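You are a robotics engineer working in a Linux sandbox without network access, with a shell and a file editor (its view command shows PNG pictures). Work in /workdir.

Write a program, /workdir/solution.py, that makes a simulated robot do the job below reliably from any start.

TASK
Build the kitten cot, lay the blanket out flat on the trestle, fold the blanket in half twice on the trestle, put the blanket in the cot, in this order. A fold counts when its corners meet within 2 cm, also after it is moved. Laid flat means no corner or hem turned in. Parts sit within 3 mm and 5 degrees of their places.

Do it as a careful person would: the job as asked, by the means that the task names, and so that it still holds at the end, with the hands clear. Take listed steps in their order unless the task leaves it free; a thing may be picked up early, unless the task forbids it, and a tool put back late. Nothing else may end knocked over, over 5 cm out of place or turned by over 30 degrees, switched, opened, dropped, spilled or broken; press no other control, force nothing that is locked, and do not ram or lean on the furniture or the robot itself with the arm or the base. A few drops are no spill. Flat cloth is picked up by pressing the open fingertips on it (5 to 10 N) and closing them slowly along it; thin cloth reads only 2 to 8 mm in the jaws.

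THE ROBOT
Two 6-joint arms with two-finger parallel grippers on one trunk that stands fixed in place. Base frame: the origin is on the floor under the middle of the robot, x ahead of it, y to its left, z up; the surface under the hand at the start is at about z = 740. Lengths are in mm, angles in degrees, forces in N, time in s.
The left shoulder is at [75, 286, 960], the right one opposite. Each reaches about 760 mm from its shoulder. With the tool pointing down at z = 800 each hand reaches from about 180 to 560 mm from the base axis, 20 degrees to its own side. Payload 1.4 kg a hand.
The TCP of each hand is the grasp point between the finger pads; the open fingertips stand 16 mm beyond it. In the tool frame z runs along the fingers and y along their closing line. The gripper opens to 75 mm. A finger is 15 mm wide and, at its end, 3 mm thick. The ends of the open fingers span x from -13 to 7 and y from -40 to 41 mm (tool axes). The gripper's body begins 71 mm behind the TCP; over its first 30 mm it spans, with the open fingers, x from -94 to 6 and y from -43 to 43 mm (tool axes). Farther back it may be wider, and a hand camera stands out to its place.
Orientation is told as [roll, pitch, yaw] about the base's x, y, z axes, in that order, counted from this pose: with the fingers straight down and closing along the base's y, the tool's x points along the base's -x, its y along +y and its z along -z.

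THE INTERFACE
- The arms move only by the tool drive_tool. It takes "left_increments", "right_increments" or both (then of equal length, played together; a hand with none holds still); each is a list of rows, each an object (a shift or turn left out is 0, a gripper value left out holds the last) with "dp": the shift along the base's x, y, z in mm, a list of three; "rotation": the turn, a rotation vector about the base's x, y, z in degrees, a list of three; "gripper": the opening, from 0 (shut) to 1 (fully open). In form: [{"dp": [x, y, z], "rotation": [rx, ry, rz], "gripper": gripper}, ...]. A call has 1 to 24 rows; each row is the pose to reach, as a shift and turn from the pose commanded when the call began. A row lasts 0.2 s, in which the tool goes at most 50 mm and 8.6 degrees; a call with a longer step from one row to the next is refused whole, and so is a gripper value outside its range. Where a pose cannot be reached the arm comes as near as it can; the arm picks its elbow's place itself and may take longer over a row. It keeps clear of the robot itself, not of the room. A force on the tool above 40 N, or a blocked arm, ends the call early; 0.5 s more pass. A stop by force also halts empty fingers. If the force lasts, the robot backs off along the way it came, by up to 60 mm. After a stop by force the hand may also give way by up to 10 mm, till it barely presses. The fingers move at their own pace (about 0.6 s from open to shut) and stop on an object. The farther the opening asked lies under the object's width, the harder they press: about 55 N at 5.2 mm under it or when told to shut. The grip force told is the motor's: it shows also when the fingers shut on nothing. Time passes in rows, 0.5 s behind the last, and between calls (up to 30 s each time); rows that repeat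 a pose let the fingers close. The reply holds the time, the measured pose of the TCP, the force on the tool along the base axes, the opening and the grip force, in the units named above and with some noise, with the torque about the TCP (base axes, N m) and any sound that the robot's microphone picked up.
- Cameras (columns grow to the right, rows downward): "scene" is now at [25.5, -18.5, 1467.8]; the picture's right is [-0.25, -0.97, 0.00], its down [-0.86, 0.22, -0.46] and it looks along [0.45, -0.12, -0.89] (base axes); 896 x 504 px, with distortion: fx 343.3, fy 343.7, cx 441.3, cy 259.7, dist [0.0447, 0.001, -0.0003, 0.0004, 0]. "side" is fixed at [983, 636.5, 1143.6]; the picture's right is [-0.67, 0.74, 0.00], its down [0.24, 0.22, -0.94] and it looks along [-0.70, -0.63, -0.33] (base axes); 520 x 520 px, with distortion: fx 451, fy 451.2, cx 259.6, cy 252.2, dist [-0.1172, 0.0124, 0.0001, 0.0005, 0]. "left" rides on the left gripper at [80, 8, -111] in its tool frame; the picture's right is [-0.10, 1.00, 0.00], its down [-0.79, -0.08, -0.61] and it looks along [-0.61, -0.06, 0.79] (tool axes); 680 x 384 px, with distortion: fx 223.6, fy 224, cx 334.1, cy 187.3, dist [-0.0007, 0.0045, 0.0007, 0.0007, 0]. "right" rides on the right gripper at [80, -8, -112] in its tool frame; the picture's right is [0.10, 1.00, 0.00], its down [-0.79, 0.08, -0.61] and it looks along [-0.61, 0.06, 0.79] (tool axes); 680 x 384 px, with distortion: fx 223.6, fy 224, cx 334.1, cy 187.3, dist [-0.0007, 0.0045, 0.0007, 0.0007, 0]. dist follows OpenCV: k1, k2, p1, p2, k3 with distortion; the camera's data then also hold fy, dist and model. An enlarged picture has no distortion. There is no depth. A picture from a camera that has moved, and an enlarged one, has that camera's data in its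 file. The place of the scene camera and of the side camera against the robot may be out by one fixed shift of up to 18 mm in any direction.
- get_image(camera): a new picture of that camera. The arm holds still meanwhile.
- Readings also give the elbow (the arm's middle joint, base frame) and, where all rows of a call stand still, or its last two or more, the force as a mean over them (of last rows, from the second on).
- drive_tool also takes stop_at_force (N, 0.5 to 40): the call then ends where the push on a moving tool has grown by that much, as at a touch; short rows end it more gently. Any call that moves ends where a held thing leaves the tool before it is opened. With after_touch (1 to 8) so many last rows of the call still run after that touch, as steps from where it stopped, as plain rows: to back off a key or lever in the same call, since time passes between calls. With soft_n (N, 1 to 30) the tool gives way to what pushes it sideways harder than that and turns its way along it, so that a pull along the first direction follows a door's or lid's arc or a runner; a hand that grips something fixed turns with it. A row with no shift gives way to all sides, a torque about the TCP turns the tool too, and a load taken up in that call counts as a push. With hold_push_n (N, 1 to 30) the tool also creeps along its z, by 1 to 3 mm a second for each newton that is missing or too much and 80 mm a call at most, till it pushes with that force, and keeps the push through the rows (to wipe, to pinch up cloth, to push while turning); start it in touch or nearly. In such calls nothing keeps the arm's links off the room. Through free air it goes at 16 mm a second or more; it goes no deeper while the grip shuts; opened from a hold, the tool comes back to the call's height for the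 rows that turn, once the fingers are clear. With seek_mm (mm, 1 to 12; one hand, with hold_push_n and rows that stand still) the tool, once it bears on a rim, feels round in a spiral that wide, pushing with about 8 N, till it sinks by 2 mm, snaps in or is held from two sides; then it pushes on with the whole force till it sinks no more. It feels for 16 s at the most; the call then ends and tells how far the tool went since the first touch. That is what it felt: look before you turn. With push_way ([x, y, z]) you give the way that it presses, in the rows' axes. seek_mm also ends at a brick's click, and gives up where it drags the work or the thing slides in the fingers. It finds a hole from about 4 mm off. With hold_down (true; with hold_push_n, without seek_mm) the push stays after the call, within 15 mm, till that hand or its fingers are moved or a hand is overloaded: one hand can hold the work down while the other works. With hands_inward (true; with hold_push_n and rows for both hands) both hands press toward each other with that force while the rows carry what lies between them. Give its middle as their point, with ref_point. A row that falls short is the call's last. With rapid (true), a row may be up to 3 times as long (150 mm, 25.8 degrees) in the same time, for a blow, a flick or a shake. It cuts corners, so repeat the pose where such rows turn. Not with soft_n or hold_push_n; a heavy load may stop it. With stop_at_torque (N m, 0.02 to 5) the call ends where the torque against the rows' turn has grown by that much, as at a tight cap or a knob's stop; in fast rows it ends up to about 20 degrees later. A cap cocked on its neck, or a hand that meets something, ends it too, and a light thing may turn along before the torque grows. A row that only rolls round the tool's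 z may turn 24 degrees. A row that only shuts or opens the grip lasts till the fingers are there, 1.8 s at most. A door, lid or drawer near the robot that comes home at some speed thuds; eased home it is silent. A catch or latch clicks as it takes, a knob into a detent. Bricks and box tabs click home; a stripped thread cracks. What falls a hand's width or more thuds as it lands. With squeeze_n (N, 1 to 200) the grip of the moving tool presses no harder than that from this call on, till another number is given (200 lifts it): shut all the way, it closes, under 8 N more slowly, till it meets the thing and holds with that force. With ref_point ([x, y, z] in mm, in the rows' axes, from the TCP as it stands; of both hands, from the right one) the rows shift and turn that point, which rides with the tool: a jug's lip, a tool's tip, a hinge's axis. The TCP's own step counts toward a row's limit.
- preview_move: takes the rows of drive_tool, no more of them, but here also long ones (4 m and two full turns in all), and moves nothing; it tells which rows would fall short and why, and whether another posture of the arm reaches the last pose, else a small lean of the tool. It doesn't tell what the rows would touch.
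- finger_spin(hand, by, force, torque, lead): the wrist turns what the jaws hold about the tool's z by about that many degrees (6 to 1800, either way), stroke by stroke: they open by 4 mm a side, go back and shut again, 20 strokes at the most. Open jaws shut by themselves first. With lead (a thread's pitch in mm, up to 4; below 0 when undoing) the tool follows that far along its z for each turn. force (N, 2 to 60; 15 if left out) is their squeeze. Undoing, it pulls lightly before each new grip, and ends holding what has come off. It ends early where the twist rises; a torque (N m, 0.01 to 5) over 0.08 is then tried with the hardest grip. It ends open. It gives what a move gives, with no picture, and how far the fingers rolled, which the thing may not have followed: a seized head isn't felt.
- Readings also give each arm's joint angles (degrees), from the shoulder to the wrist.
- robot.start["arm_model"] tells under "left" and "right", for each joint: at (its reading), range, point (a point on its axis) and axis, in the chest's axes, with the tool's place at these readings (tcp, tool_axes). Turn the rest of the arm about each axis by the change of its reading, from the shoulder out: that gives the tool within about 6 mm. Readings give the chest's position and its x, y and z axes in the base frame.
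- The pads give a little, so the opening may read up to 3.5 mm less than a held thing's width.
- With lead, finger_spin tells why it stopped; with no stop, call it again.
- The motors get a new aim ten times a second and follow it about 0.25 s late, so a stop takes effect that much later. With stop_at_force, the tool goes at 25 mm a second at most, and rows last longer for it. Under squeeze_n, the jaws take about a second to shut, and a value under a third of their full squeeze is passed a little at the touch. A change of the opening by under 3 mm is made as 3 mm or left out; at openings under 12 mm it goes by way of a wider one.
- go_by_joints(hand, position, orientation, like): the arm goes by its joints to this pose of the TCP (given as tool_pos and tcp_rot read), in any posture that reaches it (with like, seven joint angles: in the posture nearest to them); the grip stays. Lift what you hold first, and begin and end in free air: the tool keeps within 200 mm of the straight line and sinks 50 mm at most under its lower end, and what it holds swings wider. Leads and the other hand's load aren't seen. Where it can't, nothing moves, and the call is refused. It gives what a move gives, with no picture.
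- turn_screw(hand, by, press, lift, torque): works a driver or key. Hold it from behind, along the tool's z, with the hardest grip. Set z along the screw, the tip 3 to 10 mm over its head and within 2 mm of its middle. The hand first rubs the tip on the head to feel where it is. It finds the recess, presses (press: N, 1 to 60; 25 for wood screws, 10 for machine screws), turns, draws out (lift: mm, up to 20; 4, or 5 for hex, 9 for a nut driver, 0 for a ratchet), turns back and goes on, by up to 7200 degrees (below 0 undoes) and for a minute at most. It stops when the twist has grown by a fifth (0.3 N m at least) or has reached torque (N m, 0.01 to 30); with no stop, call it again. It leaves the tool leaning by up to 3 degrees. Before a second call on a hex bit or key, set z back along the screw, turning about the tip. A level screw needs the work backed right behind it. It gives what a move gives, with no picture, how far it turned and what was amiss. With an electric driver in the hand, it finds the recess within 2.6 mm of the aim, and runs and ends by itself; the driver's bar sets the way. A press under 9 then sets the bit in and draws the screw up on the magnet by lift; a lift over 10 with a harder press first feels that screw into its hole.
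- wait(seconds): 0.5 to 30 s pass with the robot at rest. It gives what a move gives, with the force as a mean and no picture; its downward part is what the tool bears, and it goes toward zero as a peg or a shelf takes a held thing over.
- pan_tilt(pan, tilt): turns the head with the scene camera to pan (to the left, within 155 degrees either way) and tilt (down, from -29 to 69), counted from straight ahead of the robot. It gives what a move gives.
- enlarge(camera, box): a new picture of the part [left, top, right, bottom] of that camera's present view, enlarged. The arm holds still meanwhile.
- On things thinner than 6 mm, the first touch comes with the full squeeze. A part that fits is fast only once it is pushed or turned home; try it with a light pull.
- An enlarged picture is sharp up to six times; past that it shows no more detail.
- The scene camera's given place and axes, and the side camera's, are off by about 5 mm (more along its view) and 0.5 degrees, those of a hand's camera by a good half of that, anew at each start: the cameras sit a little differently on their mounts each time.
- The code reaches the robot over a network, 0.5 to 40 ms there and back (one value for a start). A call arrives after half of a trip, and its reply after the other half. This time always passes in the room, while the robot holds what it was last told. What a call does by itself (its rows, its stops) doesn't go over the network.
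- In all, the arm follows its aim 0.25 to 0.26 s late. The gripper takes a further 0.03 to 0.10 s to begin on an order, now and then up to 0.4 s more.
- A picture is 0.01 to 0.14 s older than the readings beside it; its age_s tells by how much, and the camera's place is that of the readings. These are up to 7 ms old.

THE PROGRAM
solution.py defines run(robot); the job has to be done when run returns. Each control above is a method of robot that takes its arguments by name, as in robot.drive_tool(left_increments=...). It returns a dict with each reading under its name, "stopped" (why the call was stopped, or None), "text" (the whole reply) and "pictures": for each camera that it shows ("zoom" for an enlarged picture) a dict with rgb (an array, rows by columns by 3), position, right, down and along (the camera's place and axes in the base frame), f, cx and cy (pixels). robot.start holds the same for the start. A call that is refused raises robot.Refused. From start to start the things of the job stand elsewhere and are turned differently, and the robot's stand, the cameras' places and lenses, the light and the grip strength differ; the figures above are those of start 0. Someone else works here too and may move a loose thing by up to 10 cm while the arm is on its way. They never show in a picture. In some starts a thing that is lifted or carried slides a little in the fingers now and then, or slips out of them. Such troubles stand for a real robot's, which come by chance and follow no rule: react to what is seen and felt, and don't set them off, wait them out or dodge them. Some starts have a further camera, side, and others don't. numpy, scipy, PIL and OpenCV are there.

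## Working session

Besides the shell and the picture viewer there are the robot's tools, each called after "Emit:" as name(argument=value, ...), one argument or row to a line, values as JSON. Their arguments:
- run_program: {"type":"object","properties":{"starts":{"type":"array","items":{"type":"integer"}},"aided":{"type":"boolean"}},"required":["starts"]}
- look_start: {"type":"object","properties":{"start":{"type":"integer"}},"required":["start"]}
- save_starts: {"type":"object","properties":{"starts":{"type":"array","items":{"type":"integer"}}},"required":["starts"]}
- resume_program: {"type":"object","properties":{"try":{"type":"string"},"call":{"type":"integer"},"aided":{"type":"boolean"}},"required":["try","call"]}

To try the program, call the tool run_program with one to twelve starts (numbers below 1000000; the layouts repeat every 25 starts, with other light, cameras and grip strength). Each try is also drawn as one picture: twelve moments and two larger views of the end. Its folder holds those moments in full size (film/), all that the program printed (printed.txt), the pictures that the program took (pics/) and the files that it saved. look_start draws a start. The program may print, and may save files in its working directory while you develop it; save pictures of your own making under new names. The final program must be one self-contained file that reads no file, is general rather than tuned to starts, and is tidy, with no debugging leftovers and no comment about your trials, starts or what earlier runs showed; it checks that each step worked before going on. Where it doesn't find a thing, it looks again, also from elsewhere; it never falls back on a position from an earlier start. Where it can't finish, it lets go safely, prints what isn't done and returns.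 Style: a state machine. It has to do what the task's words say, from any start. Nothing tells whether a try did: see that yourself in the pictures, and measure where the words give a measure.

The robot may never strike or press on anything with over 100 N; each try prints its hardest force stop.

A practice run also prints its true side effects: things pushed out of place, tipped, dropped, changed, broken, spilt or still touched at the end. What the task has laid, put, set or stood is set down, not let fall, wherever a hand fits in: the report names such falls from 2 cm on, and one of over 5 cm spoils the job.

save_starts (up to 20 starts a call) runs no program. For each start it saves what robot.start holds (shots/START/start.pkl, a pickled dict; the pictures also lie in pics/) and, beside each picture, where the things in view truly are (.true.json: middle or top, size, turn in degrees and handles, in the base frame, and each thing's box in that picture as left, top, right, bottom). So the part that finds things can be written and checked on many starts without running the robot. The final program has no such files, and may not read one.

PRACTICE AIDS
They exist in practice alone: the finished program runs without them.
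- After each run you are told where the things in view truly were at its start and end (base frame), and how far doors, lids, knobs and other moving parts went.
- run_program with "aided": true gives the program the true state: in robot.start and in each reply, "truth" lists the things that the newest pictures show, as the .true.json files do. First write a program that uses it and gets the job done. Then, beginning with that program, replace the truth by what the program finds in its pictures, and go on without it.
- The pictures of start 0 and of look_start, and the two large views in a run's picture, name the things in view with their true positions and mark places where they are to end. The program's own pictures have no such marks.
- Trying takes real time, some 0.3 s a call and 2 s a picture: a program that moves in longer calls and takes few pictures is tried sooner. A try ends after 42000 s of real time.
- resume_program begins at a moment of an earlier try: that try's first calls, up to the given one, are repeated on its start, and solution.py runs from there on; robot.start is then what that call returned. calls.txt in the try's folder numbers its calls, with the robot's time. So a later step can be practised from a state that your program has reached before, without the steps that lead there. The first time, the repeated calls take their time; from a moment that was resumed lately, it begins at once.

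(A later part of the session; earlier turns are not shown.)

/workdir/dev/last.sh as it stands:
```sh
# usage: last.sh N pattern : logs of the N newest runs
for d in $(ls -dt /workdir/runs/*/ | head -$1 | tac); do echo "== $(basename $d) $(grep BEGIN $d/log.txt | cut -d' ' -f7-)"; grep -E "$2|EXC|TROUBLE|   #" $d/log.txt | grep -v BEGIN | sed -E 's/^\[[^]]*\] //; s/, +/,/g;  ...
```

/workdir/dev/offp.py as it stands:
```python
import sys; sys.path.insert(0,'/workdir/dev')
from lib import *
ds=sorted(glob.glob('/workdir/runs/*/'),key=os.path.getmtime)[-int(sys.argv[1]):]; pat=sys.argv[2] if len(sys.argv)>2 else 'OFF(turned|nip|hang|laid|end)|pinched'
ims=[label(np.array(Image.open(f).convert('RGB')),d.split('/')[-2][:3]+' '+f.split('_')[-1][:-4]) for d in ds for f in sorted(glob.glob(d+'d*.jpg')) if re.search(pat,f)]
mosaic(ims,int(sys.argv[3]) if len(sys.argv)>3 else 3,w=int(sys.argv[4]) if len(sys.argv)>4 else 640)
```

View /tmp/m.png

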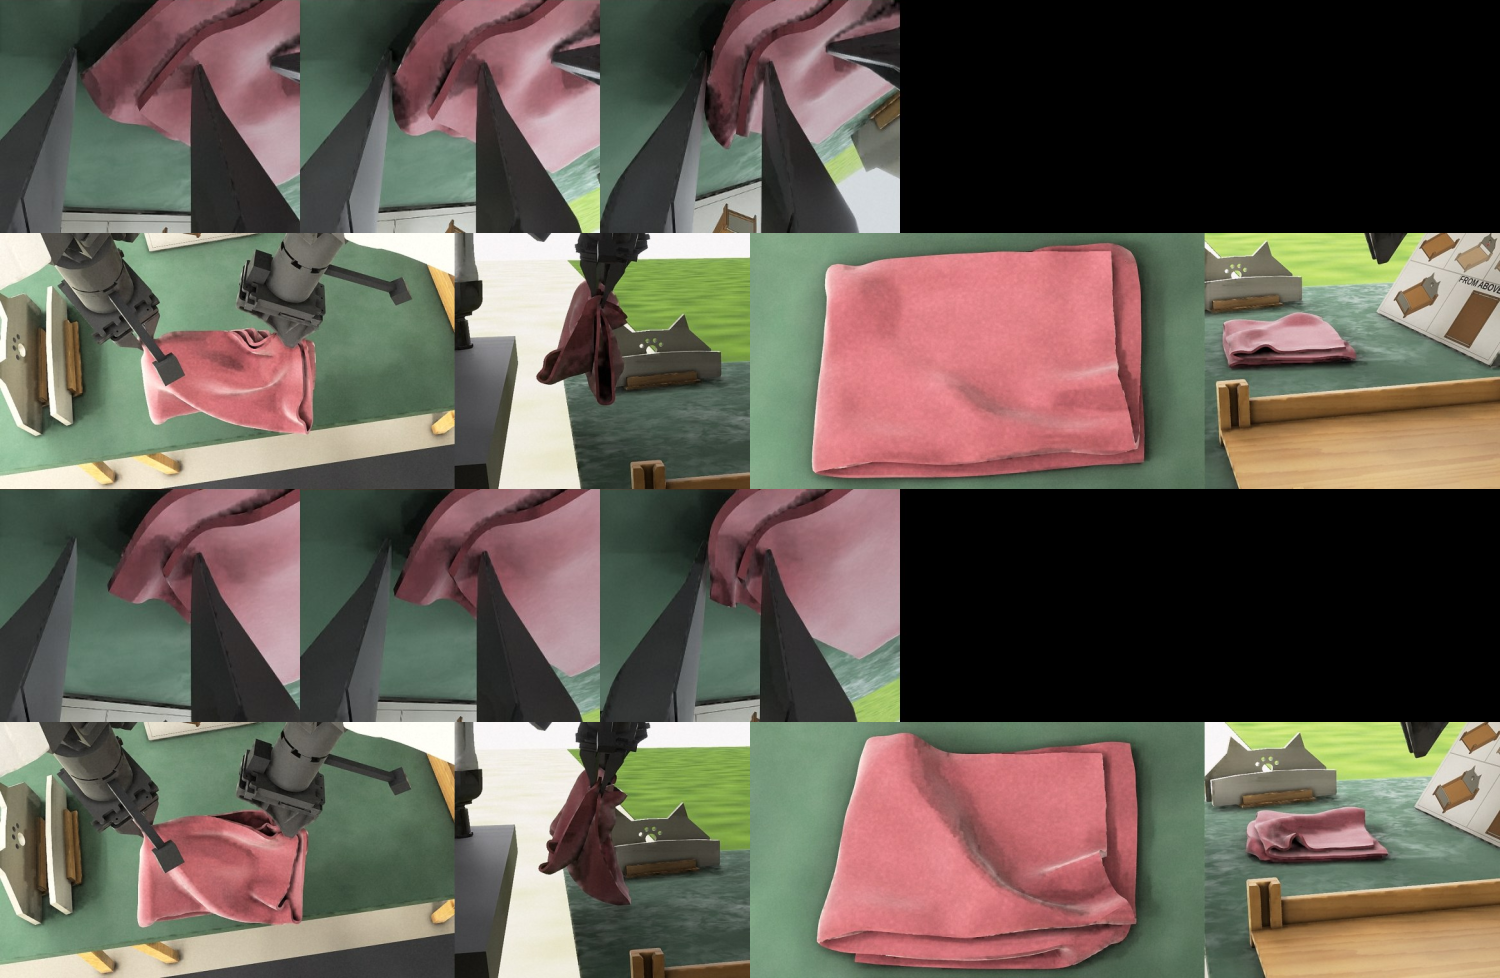

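```bash
cd /workdir && printf "t3(robot,see=0,pin=7,step=19)\nt3(robot,see=0,pin=7,step=15,depth=58,gap=42)\nt3(robot,see=0,pin=7,step=14,depth=44,press=11,nod0=20,nod=45)\n" > dev/queue.txt
```

```text
(no output)
```

Emit:
resume_program(
  try="098_start12",
  call=102,
  aided=true,
)

```text
start 12: the program ran to its end; ended at 280 s after 33 calls; force stops 0; side effects: none; picture: runs/103_start12/film.png
truly, at the start (base frame, mm): headboard middle [432.0, 232.0, 820.0], turned 12.0 degrees; footboard middle [443.0, 183.0, 781.0], turned 12.0 degrees; blanket middle [467.0, -175.0, 764.0], its own corners [[423.0, -102.0, 755.0], [554.0, -69.0, 751.0], [430.0, -196.0, 776.0], [301.0, -252.0, 743.0]], 22% lying open; trestle top [630.0, -100.0, 740.0], turned -90.0 degrees; cot top [485.0, -520.0, 768.0], turned -90.0 degrees; board rack middle [437.0, 207.0, 753.0], turned 12.0 degrees; kitten cot middle [485.0, -520.0, 782.0], turned -90.0 degrees
truly, at the end (base frame, mm): headboard middle [430.0, 422.0, 820.0], turned 12.0 degrees; footboard middle [441.0, 374.0, 781.0], turned 12.0 degrees; blanket middle [435.0, 82.0, 761.0], its own corners [[530.0, -77.0, 743.0], [517.0, -43.0, 749.0], [344.0, 176.0, 745.0], [371.0, 159.0, 749.0]], 24% lying open; trestle top [630.0, -100.0, 740.0], turned -90.0 degrees; cot top [485.0, -520.0, 768.0], turned -90.0 degrees; kitten cot middle [485.0, -520.0, 782.0], turned -90.0 degrees; board rack middle [435.0, 398.0, 753.0], turned 12.0 degrees; cot leaflet middle [805.0, 35.0, 873.0], turned -85.0 degrees
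```

Emit:
resume_program(
  try="098_start12",
  call=102,
  aided=true,
)

```text
start 12: the program ran to its end; ended at 270 s after 33 calls; force stops 0; side effects: none; picture: runs/104_start12/film.png
truly, at the start (base frame, mm): headboard middle [432.0, 232.0, 820.0], turned 12.0 degrees; footboard middle [443.0, 183.0, 781.0], turned 12.0 degrees; blanket middle [467.0, -175.0, 764.0], its own corners [[423.0, -102.0, 755.0], [554.0, -69.0, 751.0], [430.0, -196.0, 776.0], [301.0, -252.0, 743.0]], 22% lying open; trestle top [630.0, -100.0, 740.0], turned -90.0 degrees; cot top [485.0, -520.0, 768.0], turned -90.0 degrees; board rack middle [437.0, 207.0, 753.0], turned 12.0 degrees; kitten cot middle [485.0, -520.0, 782.0], turned -90.0 degrees
truly, at the end (base frame, mm): headboard middle [430.0, 422.0, 820.0], turned 12.0 degrees; footboard middle [441.0, 374.0, 781.0], turned 12.0 degrees; blanket middle [451.0, 39.0, 752.0], its own corners [[539.0, -89.0, 743.0], [540.0, -70.0, 764.0], [531.0, -73.0, 743.0], [539.0, -81.0, 743.0]], 26% lying open; trestle top [630.0, -100.0, 740.0], turned -90.0 degrees; cot top [485.0, -520.0, 768.0], turned -90.0 degrees; kitten cot middle [485.0, -520.0, 782.0], turned -90.0 degrees; board rack middle [435.0, 398.0, 753.0], turned 12.0 degrees; cot leaflet middle [805.0, 35.0, 873.0], turned -85.0 degrees
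```

Emit:
resume_program(
  try="098_start12",
  call=102,
  aided=true,
)

```text
start 12: the program ran to its end; ended at 268 s after 33 calls; force stops 0; side effects: none; picture: runs/105_start12/film.png
truly, at the start (base frame, mm): headboard middle [432.0, 232.0, 820.0], turned 12.0 degrees; footboard middle [443.0, 183.0, 781.0], turned 12.0 degrees; blanket middle [467.0, -175.0, 764.0], its own corners [[423.0, -102.0, 755.0], [554.0, -69.0, 751.0], [430.0, -196.0, 776.0], [301.0, -252.0, 743.0]], 22% lying open; trestle top [630.0, -100.0, 740.0], turned -90.0 degrees; cot top [485.0, -520.0, 768.0], turned -90.0 degrees; board rack middle [437.0, 207.0, 753.0], turned 12.0 degrees; kitten cot middle [485.0, -520.0, 782.0], turned -90.0 degrees
truly, at the end (base frame, mm): headboard middle [430.0, 422.0, 820.0], turned 12.0 degrees; footboard middle [441.0, 374.0, 781.0], turned 12.0 degrees; blanket middle [441.0, 47.0, 755.0], its own corners [[533.0, -88.0, 745.0], [531.0, -73.0, 760.0], [431.0, 132.0, 743.0], [527.0, -79.0, 743.0]], 25% lying open; trestle top [630.0, -100.0, 740.0], turned -90.0 degrees; cot top [485.0, -520.0, 768.0], turned -90.0 degrees; kitten cot middle [485.0, -520.0, 782.0], turned -90.0 degrees; board rack middle [435.0, 398.0, 753.0], turned 12.0 degrees; cot leaflet middle [805.0, 35.0, 873.0], turned -85.0 degrees
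```

```bash
cd /workdir; bash dev/last.sh 3 "OFF|pin"; rm -f /tmp/m.png; python3 dev/offp.py 3 'OFF(laid|end)' 2 700
```

```text
== 103_start12 2027 t3(robot,see=0,pin=7,step=19)
pin [-4.1  6.5 13.4] [0.5 -0.5 -0.7] 
pinched [('r',2.7,([-3,1,40]))] CORNER [[-8,-9,2],[-12,-24,29],[-49,-11,-37],[-60,-11,-30]] 
OFFnip [9,7,7] [-31,-26,39] [-34,-10,58] z 3 max 51 [0.0,2.7] 
pinched [('l',8.4,([-17,-7,38]))] CORNER [[-156,100,19]] 
OFFhang [13,26,9] [220,-17,191] [209,-36,198] z 39 max 220 [8.2,2.7] 
OFFlaid [16,27,4] [234,169,20] [218,172,23] z 5 max 288 [8.2,2.5] 
OFFend [17,27,4] [253,185,-2] [219,173,4] z 5 max 314 [75.0,30.0] 
== 104_start12 2027 t3(robot,see=0,pin=7,step=15,depth=58,gap=42)
pin [-1.2  2.4 12.4] [0.7 -0.5 -0.5] 
pinched [('r',8.7,([-1,0,40]))] CORNER [[-8,-10,2],[-9,-10,0],[-9,-10,2],[-26,-5,27]] 
OFFnip [1,1,0] [1,1,-3] [18,7,25] z 43 max 19 [0.0,8.7] 
pinched [('l',6.8,([-16,-7,37]))] CORNER [[-145,122,5],[-147,121,5]] 
OFFhang [0,1,3] [2,2,0] [10,1,31] z 230 max 10 [6.7,8.0] 
OFFlaid [0,0,2] [2,0,0] [9,5,32] z 25 max 10 [6.7,8.0] 
OFFend [8,8,0] [16,8,0] [-3,9,21] z 3 max 19 [74.7,30.2] 
== 105_start12 2027 t3(robot,see=0,pin=7,step=14,depth=44,press=11,nod0=20,nod=45)
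pin [-1.3  1.  11.9] [0.7 -0.5 -0.5] 
pinched [('r',6.7,([-1,0,40]))] CORNER [[-9,-8,2],[-8,-10,0],[-15,-5,15],[-45,-10,-35]] 
OFFnip [-28,-23,36] [-26,-24,39] [-19,-23,52] z 4 max 36 [0.0,6.7] 
pinched [('l',8.6,([-15,-9,39]))] CORNER [[-158,123,0]] 
OFFhang [177,-94,197] [180,-95,200] [187,-93,215] z 30 max 208 [8.4,6.1] 
OFFlaid [194,83,18] [196,82,22] [203,84,37] z 3 max 219 [8.4,4.9] 
OFFend [211,96,0] [220,102,2] [205,100,17] z 3 max 242 [75.0,29.4] 
```

View /tmp/m.png

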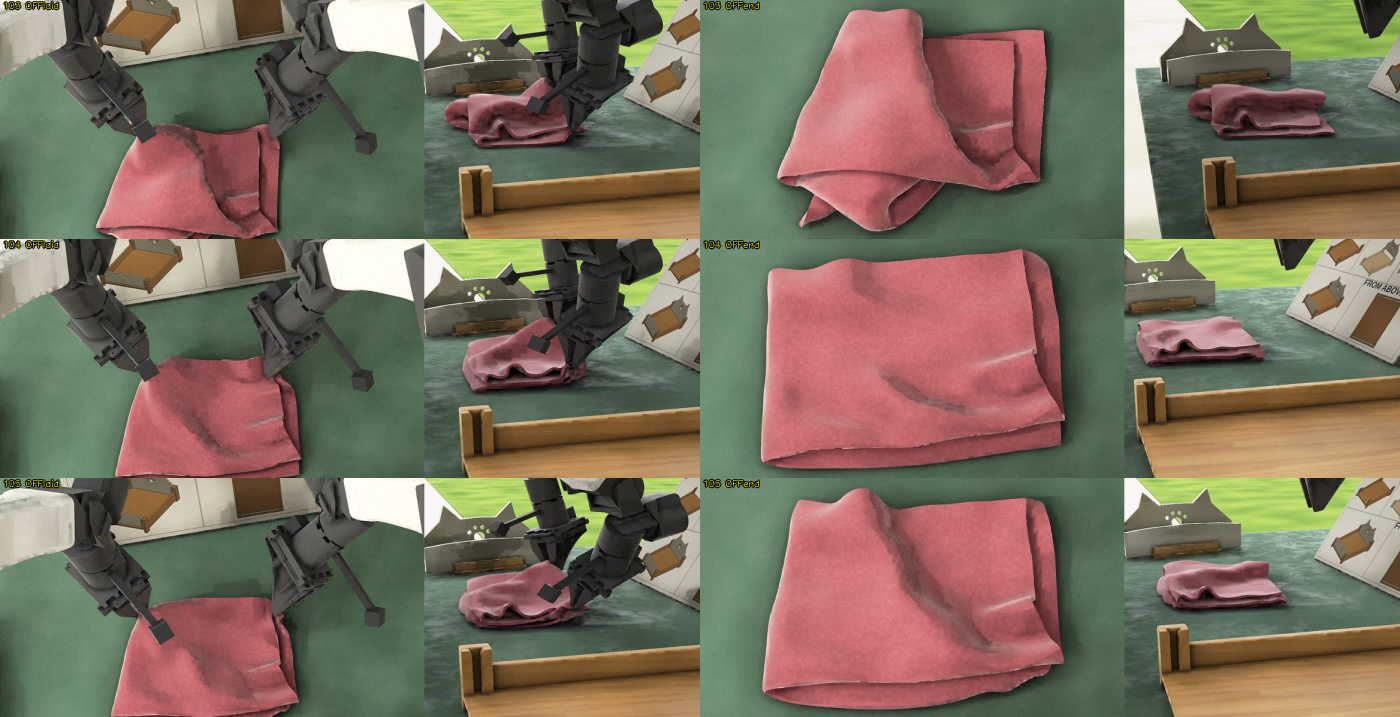

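```bash
cd /workdir && wc -l src/*.py && cat src/h_cloth.py
```

```text
   207 src/a_base.py
   222 src/b_shapes.py
    81 src/c_room.py
   251 src/d_rig.py
   458 src/e_survey.py
   115 src/f_reach.py
   486 src/g_build.py
   369 src/h_cloth.py
   255 src/i_fold.py
   216 src/j_job.py
  2660 total


# ---------------------------------------------------------------- handling the blanket

LONG, SHORT = 520.0, 380.0
DIAGONAL = np.hypot(LONG, SHORT)
HEM = np.r_[block((-SHORT / 2, SHORT / 2), np.linspace(-LONG / 2, LONG / 2, 19), [0]),
            block(np.linspace(-SHORT / 2, SHORT / 2, 14), (-LONG / 2, -LONG / 3, LONG / 3, LONG / 2), [0])]
P = dict(chord=58, total=50, step=8, floor=10, press=8, wipe=0, tension=12)


def trailing(length, laid, friction=0.3):
    """How far beyond a cloth's free end, and how high, it is held so that a part of it lies taut."""
    pull, hanging = friction * laid + 1e-3, length - laid
    return laid + pull * np.arcsinh(hanging / pull), np.hypot(hanging, pull) - pull


class Nip:
    """Where the fingers are to meet on the cloth, and from how far before and beyond that point along a heading.

    The finger beyond stands higher by a step, on the layers that the finger before is to scoop off the trestle.
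    """

    THINNEST = 0.8

    def __init__(self, point, closing, before, beyond=0.0, care=(1, 0.7, 4), step=0.0, level=TABLE_Z):
        self.point, self.closing, self.care, self.step = at_height(point, level), closing, care, step
        self.opening, self.back, self.up = before + beyond, (before - beyond) / 2, 2 + 0.8 * step * before / (before + beyond)

    def facing(self, way):
        """Counts the closing line from that end which is nearer to a heading, so that the cloth isn't twisted."""
        if abs(wrap(self.closing - way)) > 90:
            self.closing, self.back, self.step = self.closing + 180, -self.back, -self.step
        return self

    def nod(self, opening):
        return np.degrees(np.arcsin(self.step / max(opening, abs(self.step) + P["floor"])))

    def stations(self):
        """Above the cloth, open on it, and shut."""
        first, last = self.nod(self.opening), self.nod(0)
        return [Station(self.point + 85 * EZ, self.closing, first, (0.4, 0.2, 0.4), FREE, self.opening, 6, self.back, drop=60),
                Station(self.point + self.up * EZ, self.closing, first, self.care, pinching(first), self.opening, 4, self.back, 0),
                Station(self.point + self.up * EZ, self.closing, last, self.care, pinching(last), 20, 2, self.back / 2, 0)]

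    def shutting(self, start, end, share):
        """The hand's pose, between the open and the shut one, when the jaws have gone a share of their way."""
        first, now, last = (self.nod(opening * self.opening) for opening in (1, 1 - share, 0))
        pose, follow = (blend(start, end, (now - first) / (last - first)), (1.1, 1.1, 0.5)) if self.step else (start, 0.5)
        return shift(tip(start) + (self.point - tip(start)) * follow * share - tip(pose)) @ pose


class Squeeze(Nip):
    """The fingertips stand on the trestle on either side of a corner, and gather all its layers as they follow it inward."""

    THINNEST = 4.5

    def __init__(self, rim, inward, widest):
        along, across, _ = (rim @ turn(EZ, inward)).T
        depth = max(depth for depth in range(16, 37, 2) if depth == 16 or np.ptp(across[along < along.min() + depth]) < widest)
        chord = across[along < along.min() + depth]
        super().__init__(turn(EZ, inward) @ (along.min() + depth, chord.min() + np.ptp(chord) / 2, 0), inward + 90, 37.5, 37.5, (2, 0.5, 12))
        self.slide = (P["total"] - depth) * toward(inward)

    def shutting(self, start, end, share):
        return shift(share * self.slide) @ start


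def corner_nip(point, inward, depth=44, step=0):
    return Nip(point + depth * toward(inward), inward, depth + 14, step=step)


def approaches(nips, later):
    return {hand: nip.stations() + (later[hand] if later else []) for hand, nip in nips.items()}


class Cloth:
    """Pinches, carries and lays the blanket."""

    def __init__(self, rig, scene):
        self.rig, self.scene = rig, scene
        self.flips, self.spot, self.run_up = {}, None, 0.0

    def at(self, away, left, up=0.0):
        return apply(self.spot, (away, left, up))

    def local(self, points):
        return apply(inverse(self.spot), points)

    def way(self, degrees=0.0):
        return heading(self.spot[:3, 0]) + degrees

    def choose_spot(self, **moved):
        """Picks the place for the flat blanket: clear of the edges and of the things, in sight and near."""
        scene, eye = self.scene, self.rig.view.eye
        spots = scene.table @ np.concatenate([frame(turn(EZ, yaw), block(np.arange(-190, -60, 6), np.arange(-130, 260, 10), [0]))
                                              for yaw in range(-12, 13, 3)])
        points = apply(spots, HEM)
        edges = (scene.table_size / 2 + 5 - np.abs(apply(inverse(scene.table), points)[..., :2])).min(-1)
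        over_beam = eye + (points - eye) * (eye[2] - 899) / (eye[2] - TABLE_Z)
        room = np.minimum.reduce([edges, scene.room(points, **moved), BODY.distance(over_beam - 30 * EZ)]).min(1)
        scores = np.interp(room, (-200, 28, 38), (-200, 28, 31)) - 0.15 * norm(spots[:, :2, 3] - (250, -20))
        self.spot = spots[np.argmax(scores)]
        self.run_up = max(far for far in range(0, 61, 5)
                          if not far or scene.room(apply(self.spot, HEM[HEM[:, 0] > 150] + far * EX), **moved).min() > 3)
        trace("spot", self.spot[:3, 3], self.way(), room[np.argmax(scores)], self.run_up)

    def look(self, region=None):
        if region is None:
            region = apply(self.spot, HEM * (1.1, 1.1, 1))
        self.scene.expect_blanket(region)
        self.scene.step_aside([hand for hand in HANDS if hand not in self.flips], region)
        outline = self.scene.find_blanket()
        trace("blanket", outline.area / LONG / SHORT, outline=outline)
        return outline

    def plan(self, stations, flips=None):
        cost, paths, flips = plan_paths(self.rig, stations, self.scene.boxes("table", "blanket"), flips,
                                        any(hand not in stations for hand in self.flips))
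        if not np.isfinite(cost):
            raise Trouble("the blanket is out of reach")
        for hand in paths:
            if OTHER[hand] not in {**paths, **self.flips}:
                self.scene.make_way(hand, paths[hand])
        return paths, flips

    def effort(self, nips, later=None):
        return plan_paths(self.rig, approaches(nips, later), self.scene.boxes("table", "blanket"), None,
                          any(hand not in nips for hand in self.flips))[0]

    def take(self, nips, later):
        if not self.pinch(nips, later):
            raise Trouble("the fingers got no good hold of the blanket")

    def pinch(self, nips, later=None):
        """Presses the open fingertips on the cloth, closes them slowly and lifts; later are stations to go on to."""
        rig = self.rig
        paths, flips = self.plan(approaches(nips, later))
        downs = {hand: path[1] for hand, path in paths.items()}
        rig.travel({hand: path[0] for hand, path in paths.items()}, self.scene.boxes(),
                   {hand: nip.opening for hand, nip in nips.items()}, more=True)
        rig.move({hand: shift(22 * EZ) @ pose for hand, pose in downs.items()})
        rig.move(downs, bias=rig.sag(nips), more=True)
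        free = {hand: rig.bias[hand] for hand in nips}

        def pressing():
            return {hand: free[hand] + rig.lean(hand, -P["press"] * EZ) for hand in nips}

        rig.stay(nips, bias=pressing(), rows=2)
        trace("pressed", [(tip(rig.pose(h)) - tip(rig.goal[h]), rig.goal[h][:3, 2]) for h in nips], peek=(self, nips))
        with contextlib.suppress(Stopped):
            for shares in itertools.pairwise(np.linspace(0, 1, 5)):
                rig.move({hand: nip.shutting(*paths[hand][1:3], shares[1]) for hand, nip in nips.items()},
                         {hand: nip.opening * np.subtract(1, shares) for hand, nip in nips.items()},
                         bias=pressing(), rows=2, more=shares[1] < 1)
                trace("closing", peek=(self, nips), quiet=not PEEK)
        with contextlib.suppress(Stopped):
            if any(rig.opening[hand] for hand in nips):
                rig.stay(nips, dict.fromkeys(nips, 0))
        with contextlib.suppress(Stopped):
            rig.move({hand: shift(45 * EZ) @ rig.goal[hand] for hand in nips}, bias=free, pace=0.5)
        trace("pinched", [(h[0], rig.gap(h), (tip(rig.pose(h)) - nips[h].point).astype(int)) for h in nips], grips=(rig, nips))
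        self.flips.update({hand: flips[hand] for hand in nips if 0.8 < rig.gap(hand) < 35 and not rig.opening[hand]})
        return all(hand in self.flips and rig.gap(hand) > nip.THINNEST for hand, nip in nips.items())

    def carry(self, stations, **options):
        self.rig.move(self.plan(stations, self.flips)[0], **options)
        if not options.get("more") and any(self.rig.gap(hand) < 0.8 for hand in stations):
            raise Trouble("the blanket slipped out")

    def line(self, course, **options):
        """Stations for both hands from rows of (away, span, up)."""
        return {hand: [Station(self.at(away, SIDE[hand] * span / 2, up), self.way(), **options)
                       for away, span, up in course] for hand in HANDS}

    def span(self):
        return norm(tip(self.rig.pose("left")) - tip(self.rig.pose("right")))

    def stretch(self):
        """Lifts the blanket and parts the hands until it is taut between them; gives their distance."""
        rig = self.rig
        self.carry(self.line([(40, 300, 220), (60, max(self.span(), 350), 420)][int(self.span() > 300):]), pace=0.6)
        while True:
            across = tip(rig.goal["left"]) - tip(rig.goal["right"])
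            if norm(across) > min(self.span() + 22, DIAGONAL):
                trace("taut", norm(across), self.span())
                return self.span()
            rig.move({hand: shift(20 * SIDE[hand] * unit(across)) @ rig.goal[hand] for hand in HANDS})

    def lay(self, hem, span, hanging):
        """Lands the hanging cloth's end so far away, and draws the hands back and down to the near side of its place."""
        near = 14 - SHORT / 2
        course = [(0, hanging + 55), (4, hanging + 25)] + [trailing(hanging, share * hanging, 0.12) for share in (0.05, 0.2, 0.4, 0.6, 0.75)]
        course = [(hem - back, up) for back, up in course if hem - back > near]
        course += [(max(hem - hanging - 60, near), 10)] * int(hem - near > hanging - 30)
        paths = self.plan({hand: [Station(self.at(away, side * span / 2, up), self.way(-30 * side * (up < 100)), 15 * (up < 100),
                                          (0.3, 0.3, 0.3), opening=20, margin=12 if up > 100 else 4)
                                  for away, up in course] for hand, side in SIDE.items()}, self.flips)[0]
        self.rig.move({hand: path[0] for hand, path in paths.items()}, pace=0.3)
        self.rig.stay(paths, bias=self.rig.sag(paths, 0.7), rows=4, more=True)
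        self.rig.move({hand: path[1:] for hand, path in paths.items()}, pace=0.45)
        trace("laid", [tip(self.rig.pose(h)).astype(int) for h in HANDS], hem, [self.local(tip(p[0])).astype(int) for p in paths.values()])

    def lower(self, paths, yielding):
        """Follows both hands' paths in stages; yielding tells by what share each gives way to the taut hem between them."""
        rig, eased = self.rig, np.zeros(3)
        for part in (slice(0, 1), slice(1, 3), slice(3, None), slice(-1, None)):
            across = tip(rig.goal["left"]) - tip(rig.goal["right"])
            eased += max(norm(across) - self.span() - 5, 0) * unit(across)
            rig.move({hand: shift(-SIDE[hand] * yielding[hand] * eased) @ path[part] for hand, path in paths.items()}, pace=0.35)
        trace("eased", eased)
        rig.settle(HANDS, 4, 1)

    def let_go(self, strokes):
        """Opens hands and smooths the cloth out with them, each by a stroke."""
        rig, stations = self.rig, {}
        flips = {hand: self.flips[hand] for hand in strokes}
        for hand, stroke in strokes.items():
            closing, point = heading(rig.goal[hand][:3, 1]) + 180 * flips[hand], tip(rig.goal[hand])
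            stations[hand] = [Station(point + share * stroke + up * EZ, closing, care=(0.4, 0.15, 0.15), opening=30, margin=2)
                              for share, up in ((1, 0), (1, 45), (0.6, 110))]
        paths = self.plan(stations, flips)[0]
        with contextlib.suppress(Stopped):
            rig.move({hand: shift(unit(stroke)) @ rig.goal[hand] for hand, stroke in strokes.items()}, dict.fromkeys(strokes, 13), rows=2)
        rig.move({hand: shift(9 * unit(stroke)) @ rig.goal[hand] for hand, stroke in strokes.items()},
                 dict.fromkeys(strokes, (13, 30, 30)), rows=4, more=True)
        self.flips = {hand: flip for hand, flip in self.flips.items() if hand not in strokes}
        rig.move(paths, pace=0.5)

    def put_down(self):
        """Lowers what the hands still hold of the blanket onto the trestle, and takes them off it."""
        rig = self.rig
        self.flips = {hand: flip for hand, flip in self.flips.items() if 0.8 < rig.gap(hand) < 20}
        with contextlib.suppress(Trouble):
            if self.flips:
                height = max(tip(rig.goal[hand])[2] for hand in self.flips) - TABLE_Z
                if height > 70:
                    stations = self.line([(20, 260, max(height, 150)), (-90, 260, 60)])
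                    self.carry({hand: stations[hand] for hand in self.flips}, pace=0.5, more=True)
                rig.move({hand: shift(np.clip(17 - height, -28, 0) * EZ) @ rig.goal[hand] for hand in self.flips}, pace=0.3, more=True)
                self.let_go({hand: 15 * toward(heading(tip(rig.goal[hand]) - self.scene.heap[0][:3, 3])) for hand in self.flips})
        self.flips = {}
        for hand in HANDS:
            with contextlib.suppress(Trouble):
                rig.stay([hand], {hand: 40}, rows=3, more=True)
                rig.move({hand: shift(max(TABLE_Z + 90 - tip(rig.goal[hand])[2], 0) * EZ) @ rig.goal[hand]}, bias=unbiased([hand]))

    def nips(self, tips):
        return {hand: corner_nip(t.point, t.inward).facing(self.way()) for hand, t in tips.items()}

    def within_reach(self, choices):
        """The first of some choices of tips, by hand, that can be pinched; None if none can."""
        return next((tips for tips in choices if self.scene.room([t.point for t in tips.values()]).min() > 0
                     and self.effort(self.nips(tips)) < 25), None)

    def grab(self, tips, stirred=False):
        """Pinches up a tip of the outline with each hand named; where the cloth was stirred it looks for that tip anew."""
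        for attempt in range(3):
            if attempt or stirred:
                seen = self.look().tips()
                tips = {hand: min(seen, key=lambda t: norm(t.point - old.point) - 40 * t.score)
                        for hand, old in tips.items() if hand not in self.flips}
            if self.pinch(self.nips(tips), None if self.flips else self.line([(100, LONG, 400)])):
                return
        raise Trouble("the fingers got no hold of the blanket")


class Spreader:
    """Lays the blanket out flat."""

    def __init__(self, cloth):
        self.cloth, self.rig, self.scene = cloth, cloth.rig, cloth.scene
        self.rng = np.random.default_rng(0)

    def trail(self, hand, length):
        """Hangs the blanket from one hand and draws it aside, so that a corner that hangs so low lies in the open."""
        cloth, side = self.cloth, SIDE[hand]
        points = [at_height((tip(self.rig.goal[hand]) + cloth.at(-50, -150 * side)) / 2, TABLE_Z + 300)]
        points += [cloth.at(away, side * (aside * length - 145), up * length) for away, aside, up in
                   ((-80, 0, 0.83), (-80, 0, 1.06), (-70, 0.01, 1), (0, 0.41, 0.6), (30, 0.69, 0.59))]
        path = cloth.plan({hand: [Station(point, cloth.way(), care=(0.1, 0.15, 0.15)) for point in points]}, cloth.flips)[0][hand]
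        self.rig.move({hand: path[:3]}, pace=0.6)
        self.rig.move({hand: path[3:]}, pace=0.4)

    def take_top_layer(self, outline, way):
        """Pinches the blanket inside its outline, far out toward a heading, also in the cot; gives the hand that holds it."""
        cloth, scene, rim = self.cloth, self.scene, outline.points[:, :2].astype(np.float32)
        points = np.array([point for point in self.rng.uniform(outline.points.min(0), outline.points.max(0), (3000, 3))
                           if cv2.pointPolygonTest(rim, point[:2], True) > 28])
        points = points[np.argsort(-points @ toward(way))]
        on_table, in_cot = (outline.picture.raised(points, TABLE_Z + floor + 20) - 15 * EZ for floor in (0, COT_FLOOR))
        points = np.r_[on_table[scene.room(on_table) > 30], in_cot[scene.room(in_cot) < -45]]
        for point in points[(np.linspace(0, 0.95, 12) ** 3 * len(points)).astype(int)]:
            hand = min(HANDS, key=lambda hand: norm(point - ARM_BASE[hand]))
            nips = {hand: Nip(point, way, 22, 22, care=(0.2, 0.7, 4), level=point[2]).facing(cloth.way())}
            if cloth.effort(nips) < 15 and cloth.pinch(nips):
                return hand
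        raise Trouble("the fingers got no hold of the blanket")

    def take_by_the_tail(self, outline, inside):
        """Takes the blanket up with one hand, and its lowest corner with the other, which it names."""
        cloth = self.cloth
        tips = sorted(outline.tips(), key=lambda t: -norm(t.point - outline.points.mean(0)) - 200 * (t.score > 0.6)
                      - 3 * min(t.point[0] - 225, 0))
        first = not inside and cloth.within_reach({hand: t} for t in tips for hand in HANDS[::1 if cloth.local(t.point)[1] > 100 else -1])
        if first:
            cloth.grab(first)
        hand = min(first) if first else self.take_top_layer(outline, cloth.way(-45))
        for length in (630, 420):
            self.trail(hand, length)
            with contextlib.suppress(Unseen):
                tips = sorted(cloth.look().tips(), key=lambda t: -t.point @ toward(cloth.way(-100 * SIDE[hand])) - 80 * t.score)
                tail = cloth.within_reach({OTHER[hand]: t} for t in tips[:3])
                if tail:
                    cloth.grab(tail)
                    return OTHER[hand]
        raise Trouble("no corner of the blanket is within reach")

    def long_edges(self, tips, score=0.15):
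        """The pairs of tips, by hand, that look like the ends of a long edge, the best first."""
        pairs = [(a, b) for a, b in itertools.permutations(tips, 2) if min(a.score, b.score) >= score
                 and LONG - 70 < norm(a.point - b.point) < LONG + 25 and (a.point - b.point) @ self.cloth.spot[:3, 1] > 400]
        pairs.sort(key=lambda pair: max(LONG - 15 - norm(pair[0].point - pair[1].point), 0) / 20
                   - sum(t.score + self.cloth.local(t.point)[0] / 400 for t in pair))
        return [dict(zip(HANDS, pair)) for pair in pairs]

    def trade(self, outline, tips, surer, doubt):
        """Gives up a hold for the free corner from which a long hem runs to the other hand; names the surer hand.

        doubt tells how much it counts against a trade that it gives up the hold that is more surely on a corner.
        """
        cloth, holds = self.cloth, {hand: tip(self.rig.pose(hand)) for hand in HANDS}
        high = holds[surer][2] > TABLE_Z + 60

        def merit(hand, corner):
            hold = holds[OTHER[hand]]
            return (4 * max(outline.hem(corner.point, hold), high) + 1.5 * min(corner.score / 0.4, 1)
                    - np.interp(norm(corner.point - hold), (380, 450, 520, 600), (1, 0, 0, 1)) * (1.2 if high else 4.5) - doubt * (hand == surer))

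        choices = sorted(itertools.product(HANDS, tips), key=lambda choice: -merit(*choice))
        choice = cloth.within_reach({hand: corner} for hand, corner in choices[:4])
        if not choice:
            raise Trouble("no corner of the blanket is within reach")
        (hand, corner), = choice.items()
        trace("trade", hand, corner.point, corner.score, merit(hand, corner))
        cloth.let_go({hand: 15 * toward(cloth.way(135 * SIDE[hand]))})
        cloth.grab(choice, high)
        return hand if corner.score > 0.25 else OTHER[hand]

    def lay_out(self, surer):
        """Lays the blanket down from both hands until they hold a long edge and it lies taut before them."""
        cloth = self.cloth
        for _ in range(7):
            span = cloth.stretch()
            hanging = np.interp(span, (400, 440, 520, 620), (500, 352, 391, 320))
            beyond = cloth.run_up + 5 if 440 < span < 520 else min(450 - cloth.spot[0, 3], cloth.run_up, 50)
            cloth.lay(SHORT / 2 + beyond, min(span + P["tension"], LONG + 20), hanging)
            outline, near = cloth.look(), cloth.local(tip(self.rig.goal["left"]))[0]
            if span > 440 and outline.area > 0.6 * LONG * SHORT:
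                return cloth.let_go({hand: 15 * toward(cloth.way(135 * SIDE[hand])) for hand in HANDS})
            surer = self.trade(outline, [t for t in outline.tips() if cloth.local(t.point)[0] > near + 150], surer, 0.1 if span > 590 else 1.5)
        raise Trouble("no long edge of the blanket was found")

    def spread(self, outline, afresh):
        """One round of laying the blanket out; afresh, it trusts no tip of the outline to be a single corner."""
        edge = not afresh and self.cloth.within_reach(self.long_edges(outline.tips(), 0.15 * (outline.area < 0.72 * LONG * SHORT))[:5])
        if edge:
            self.cloth.grab(edge)
        self.lay_out("left" if edge else self.take_by_the_tail(outline, afresh))
```

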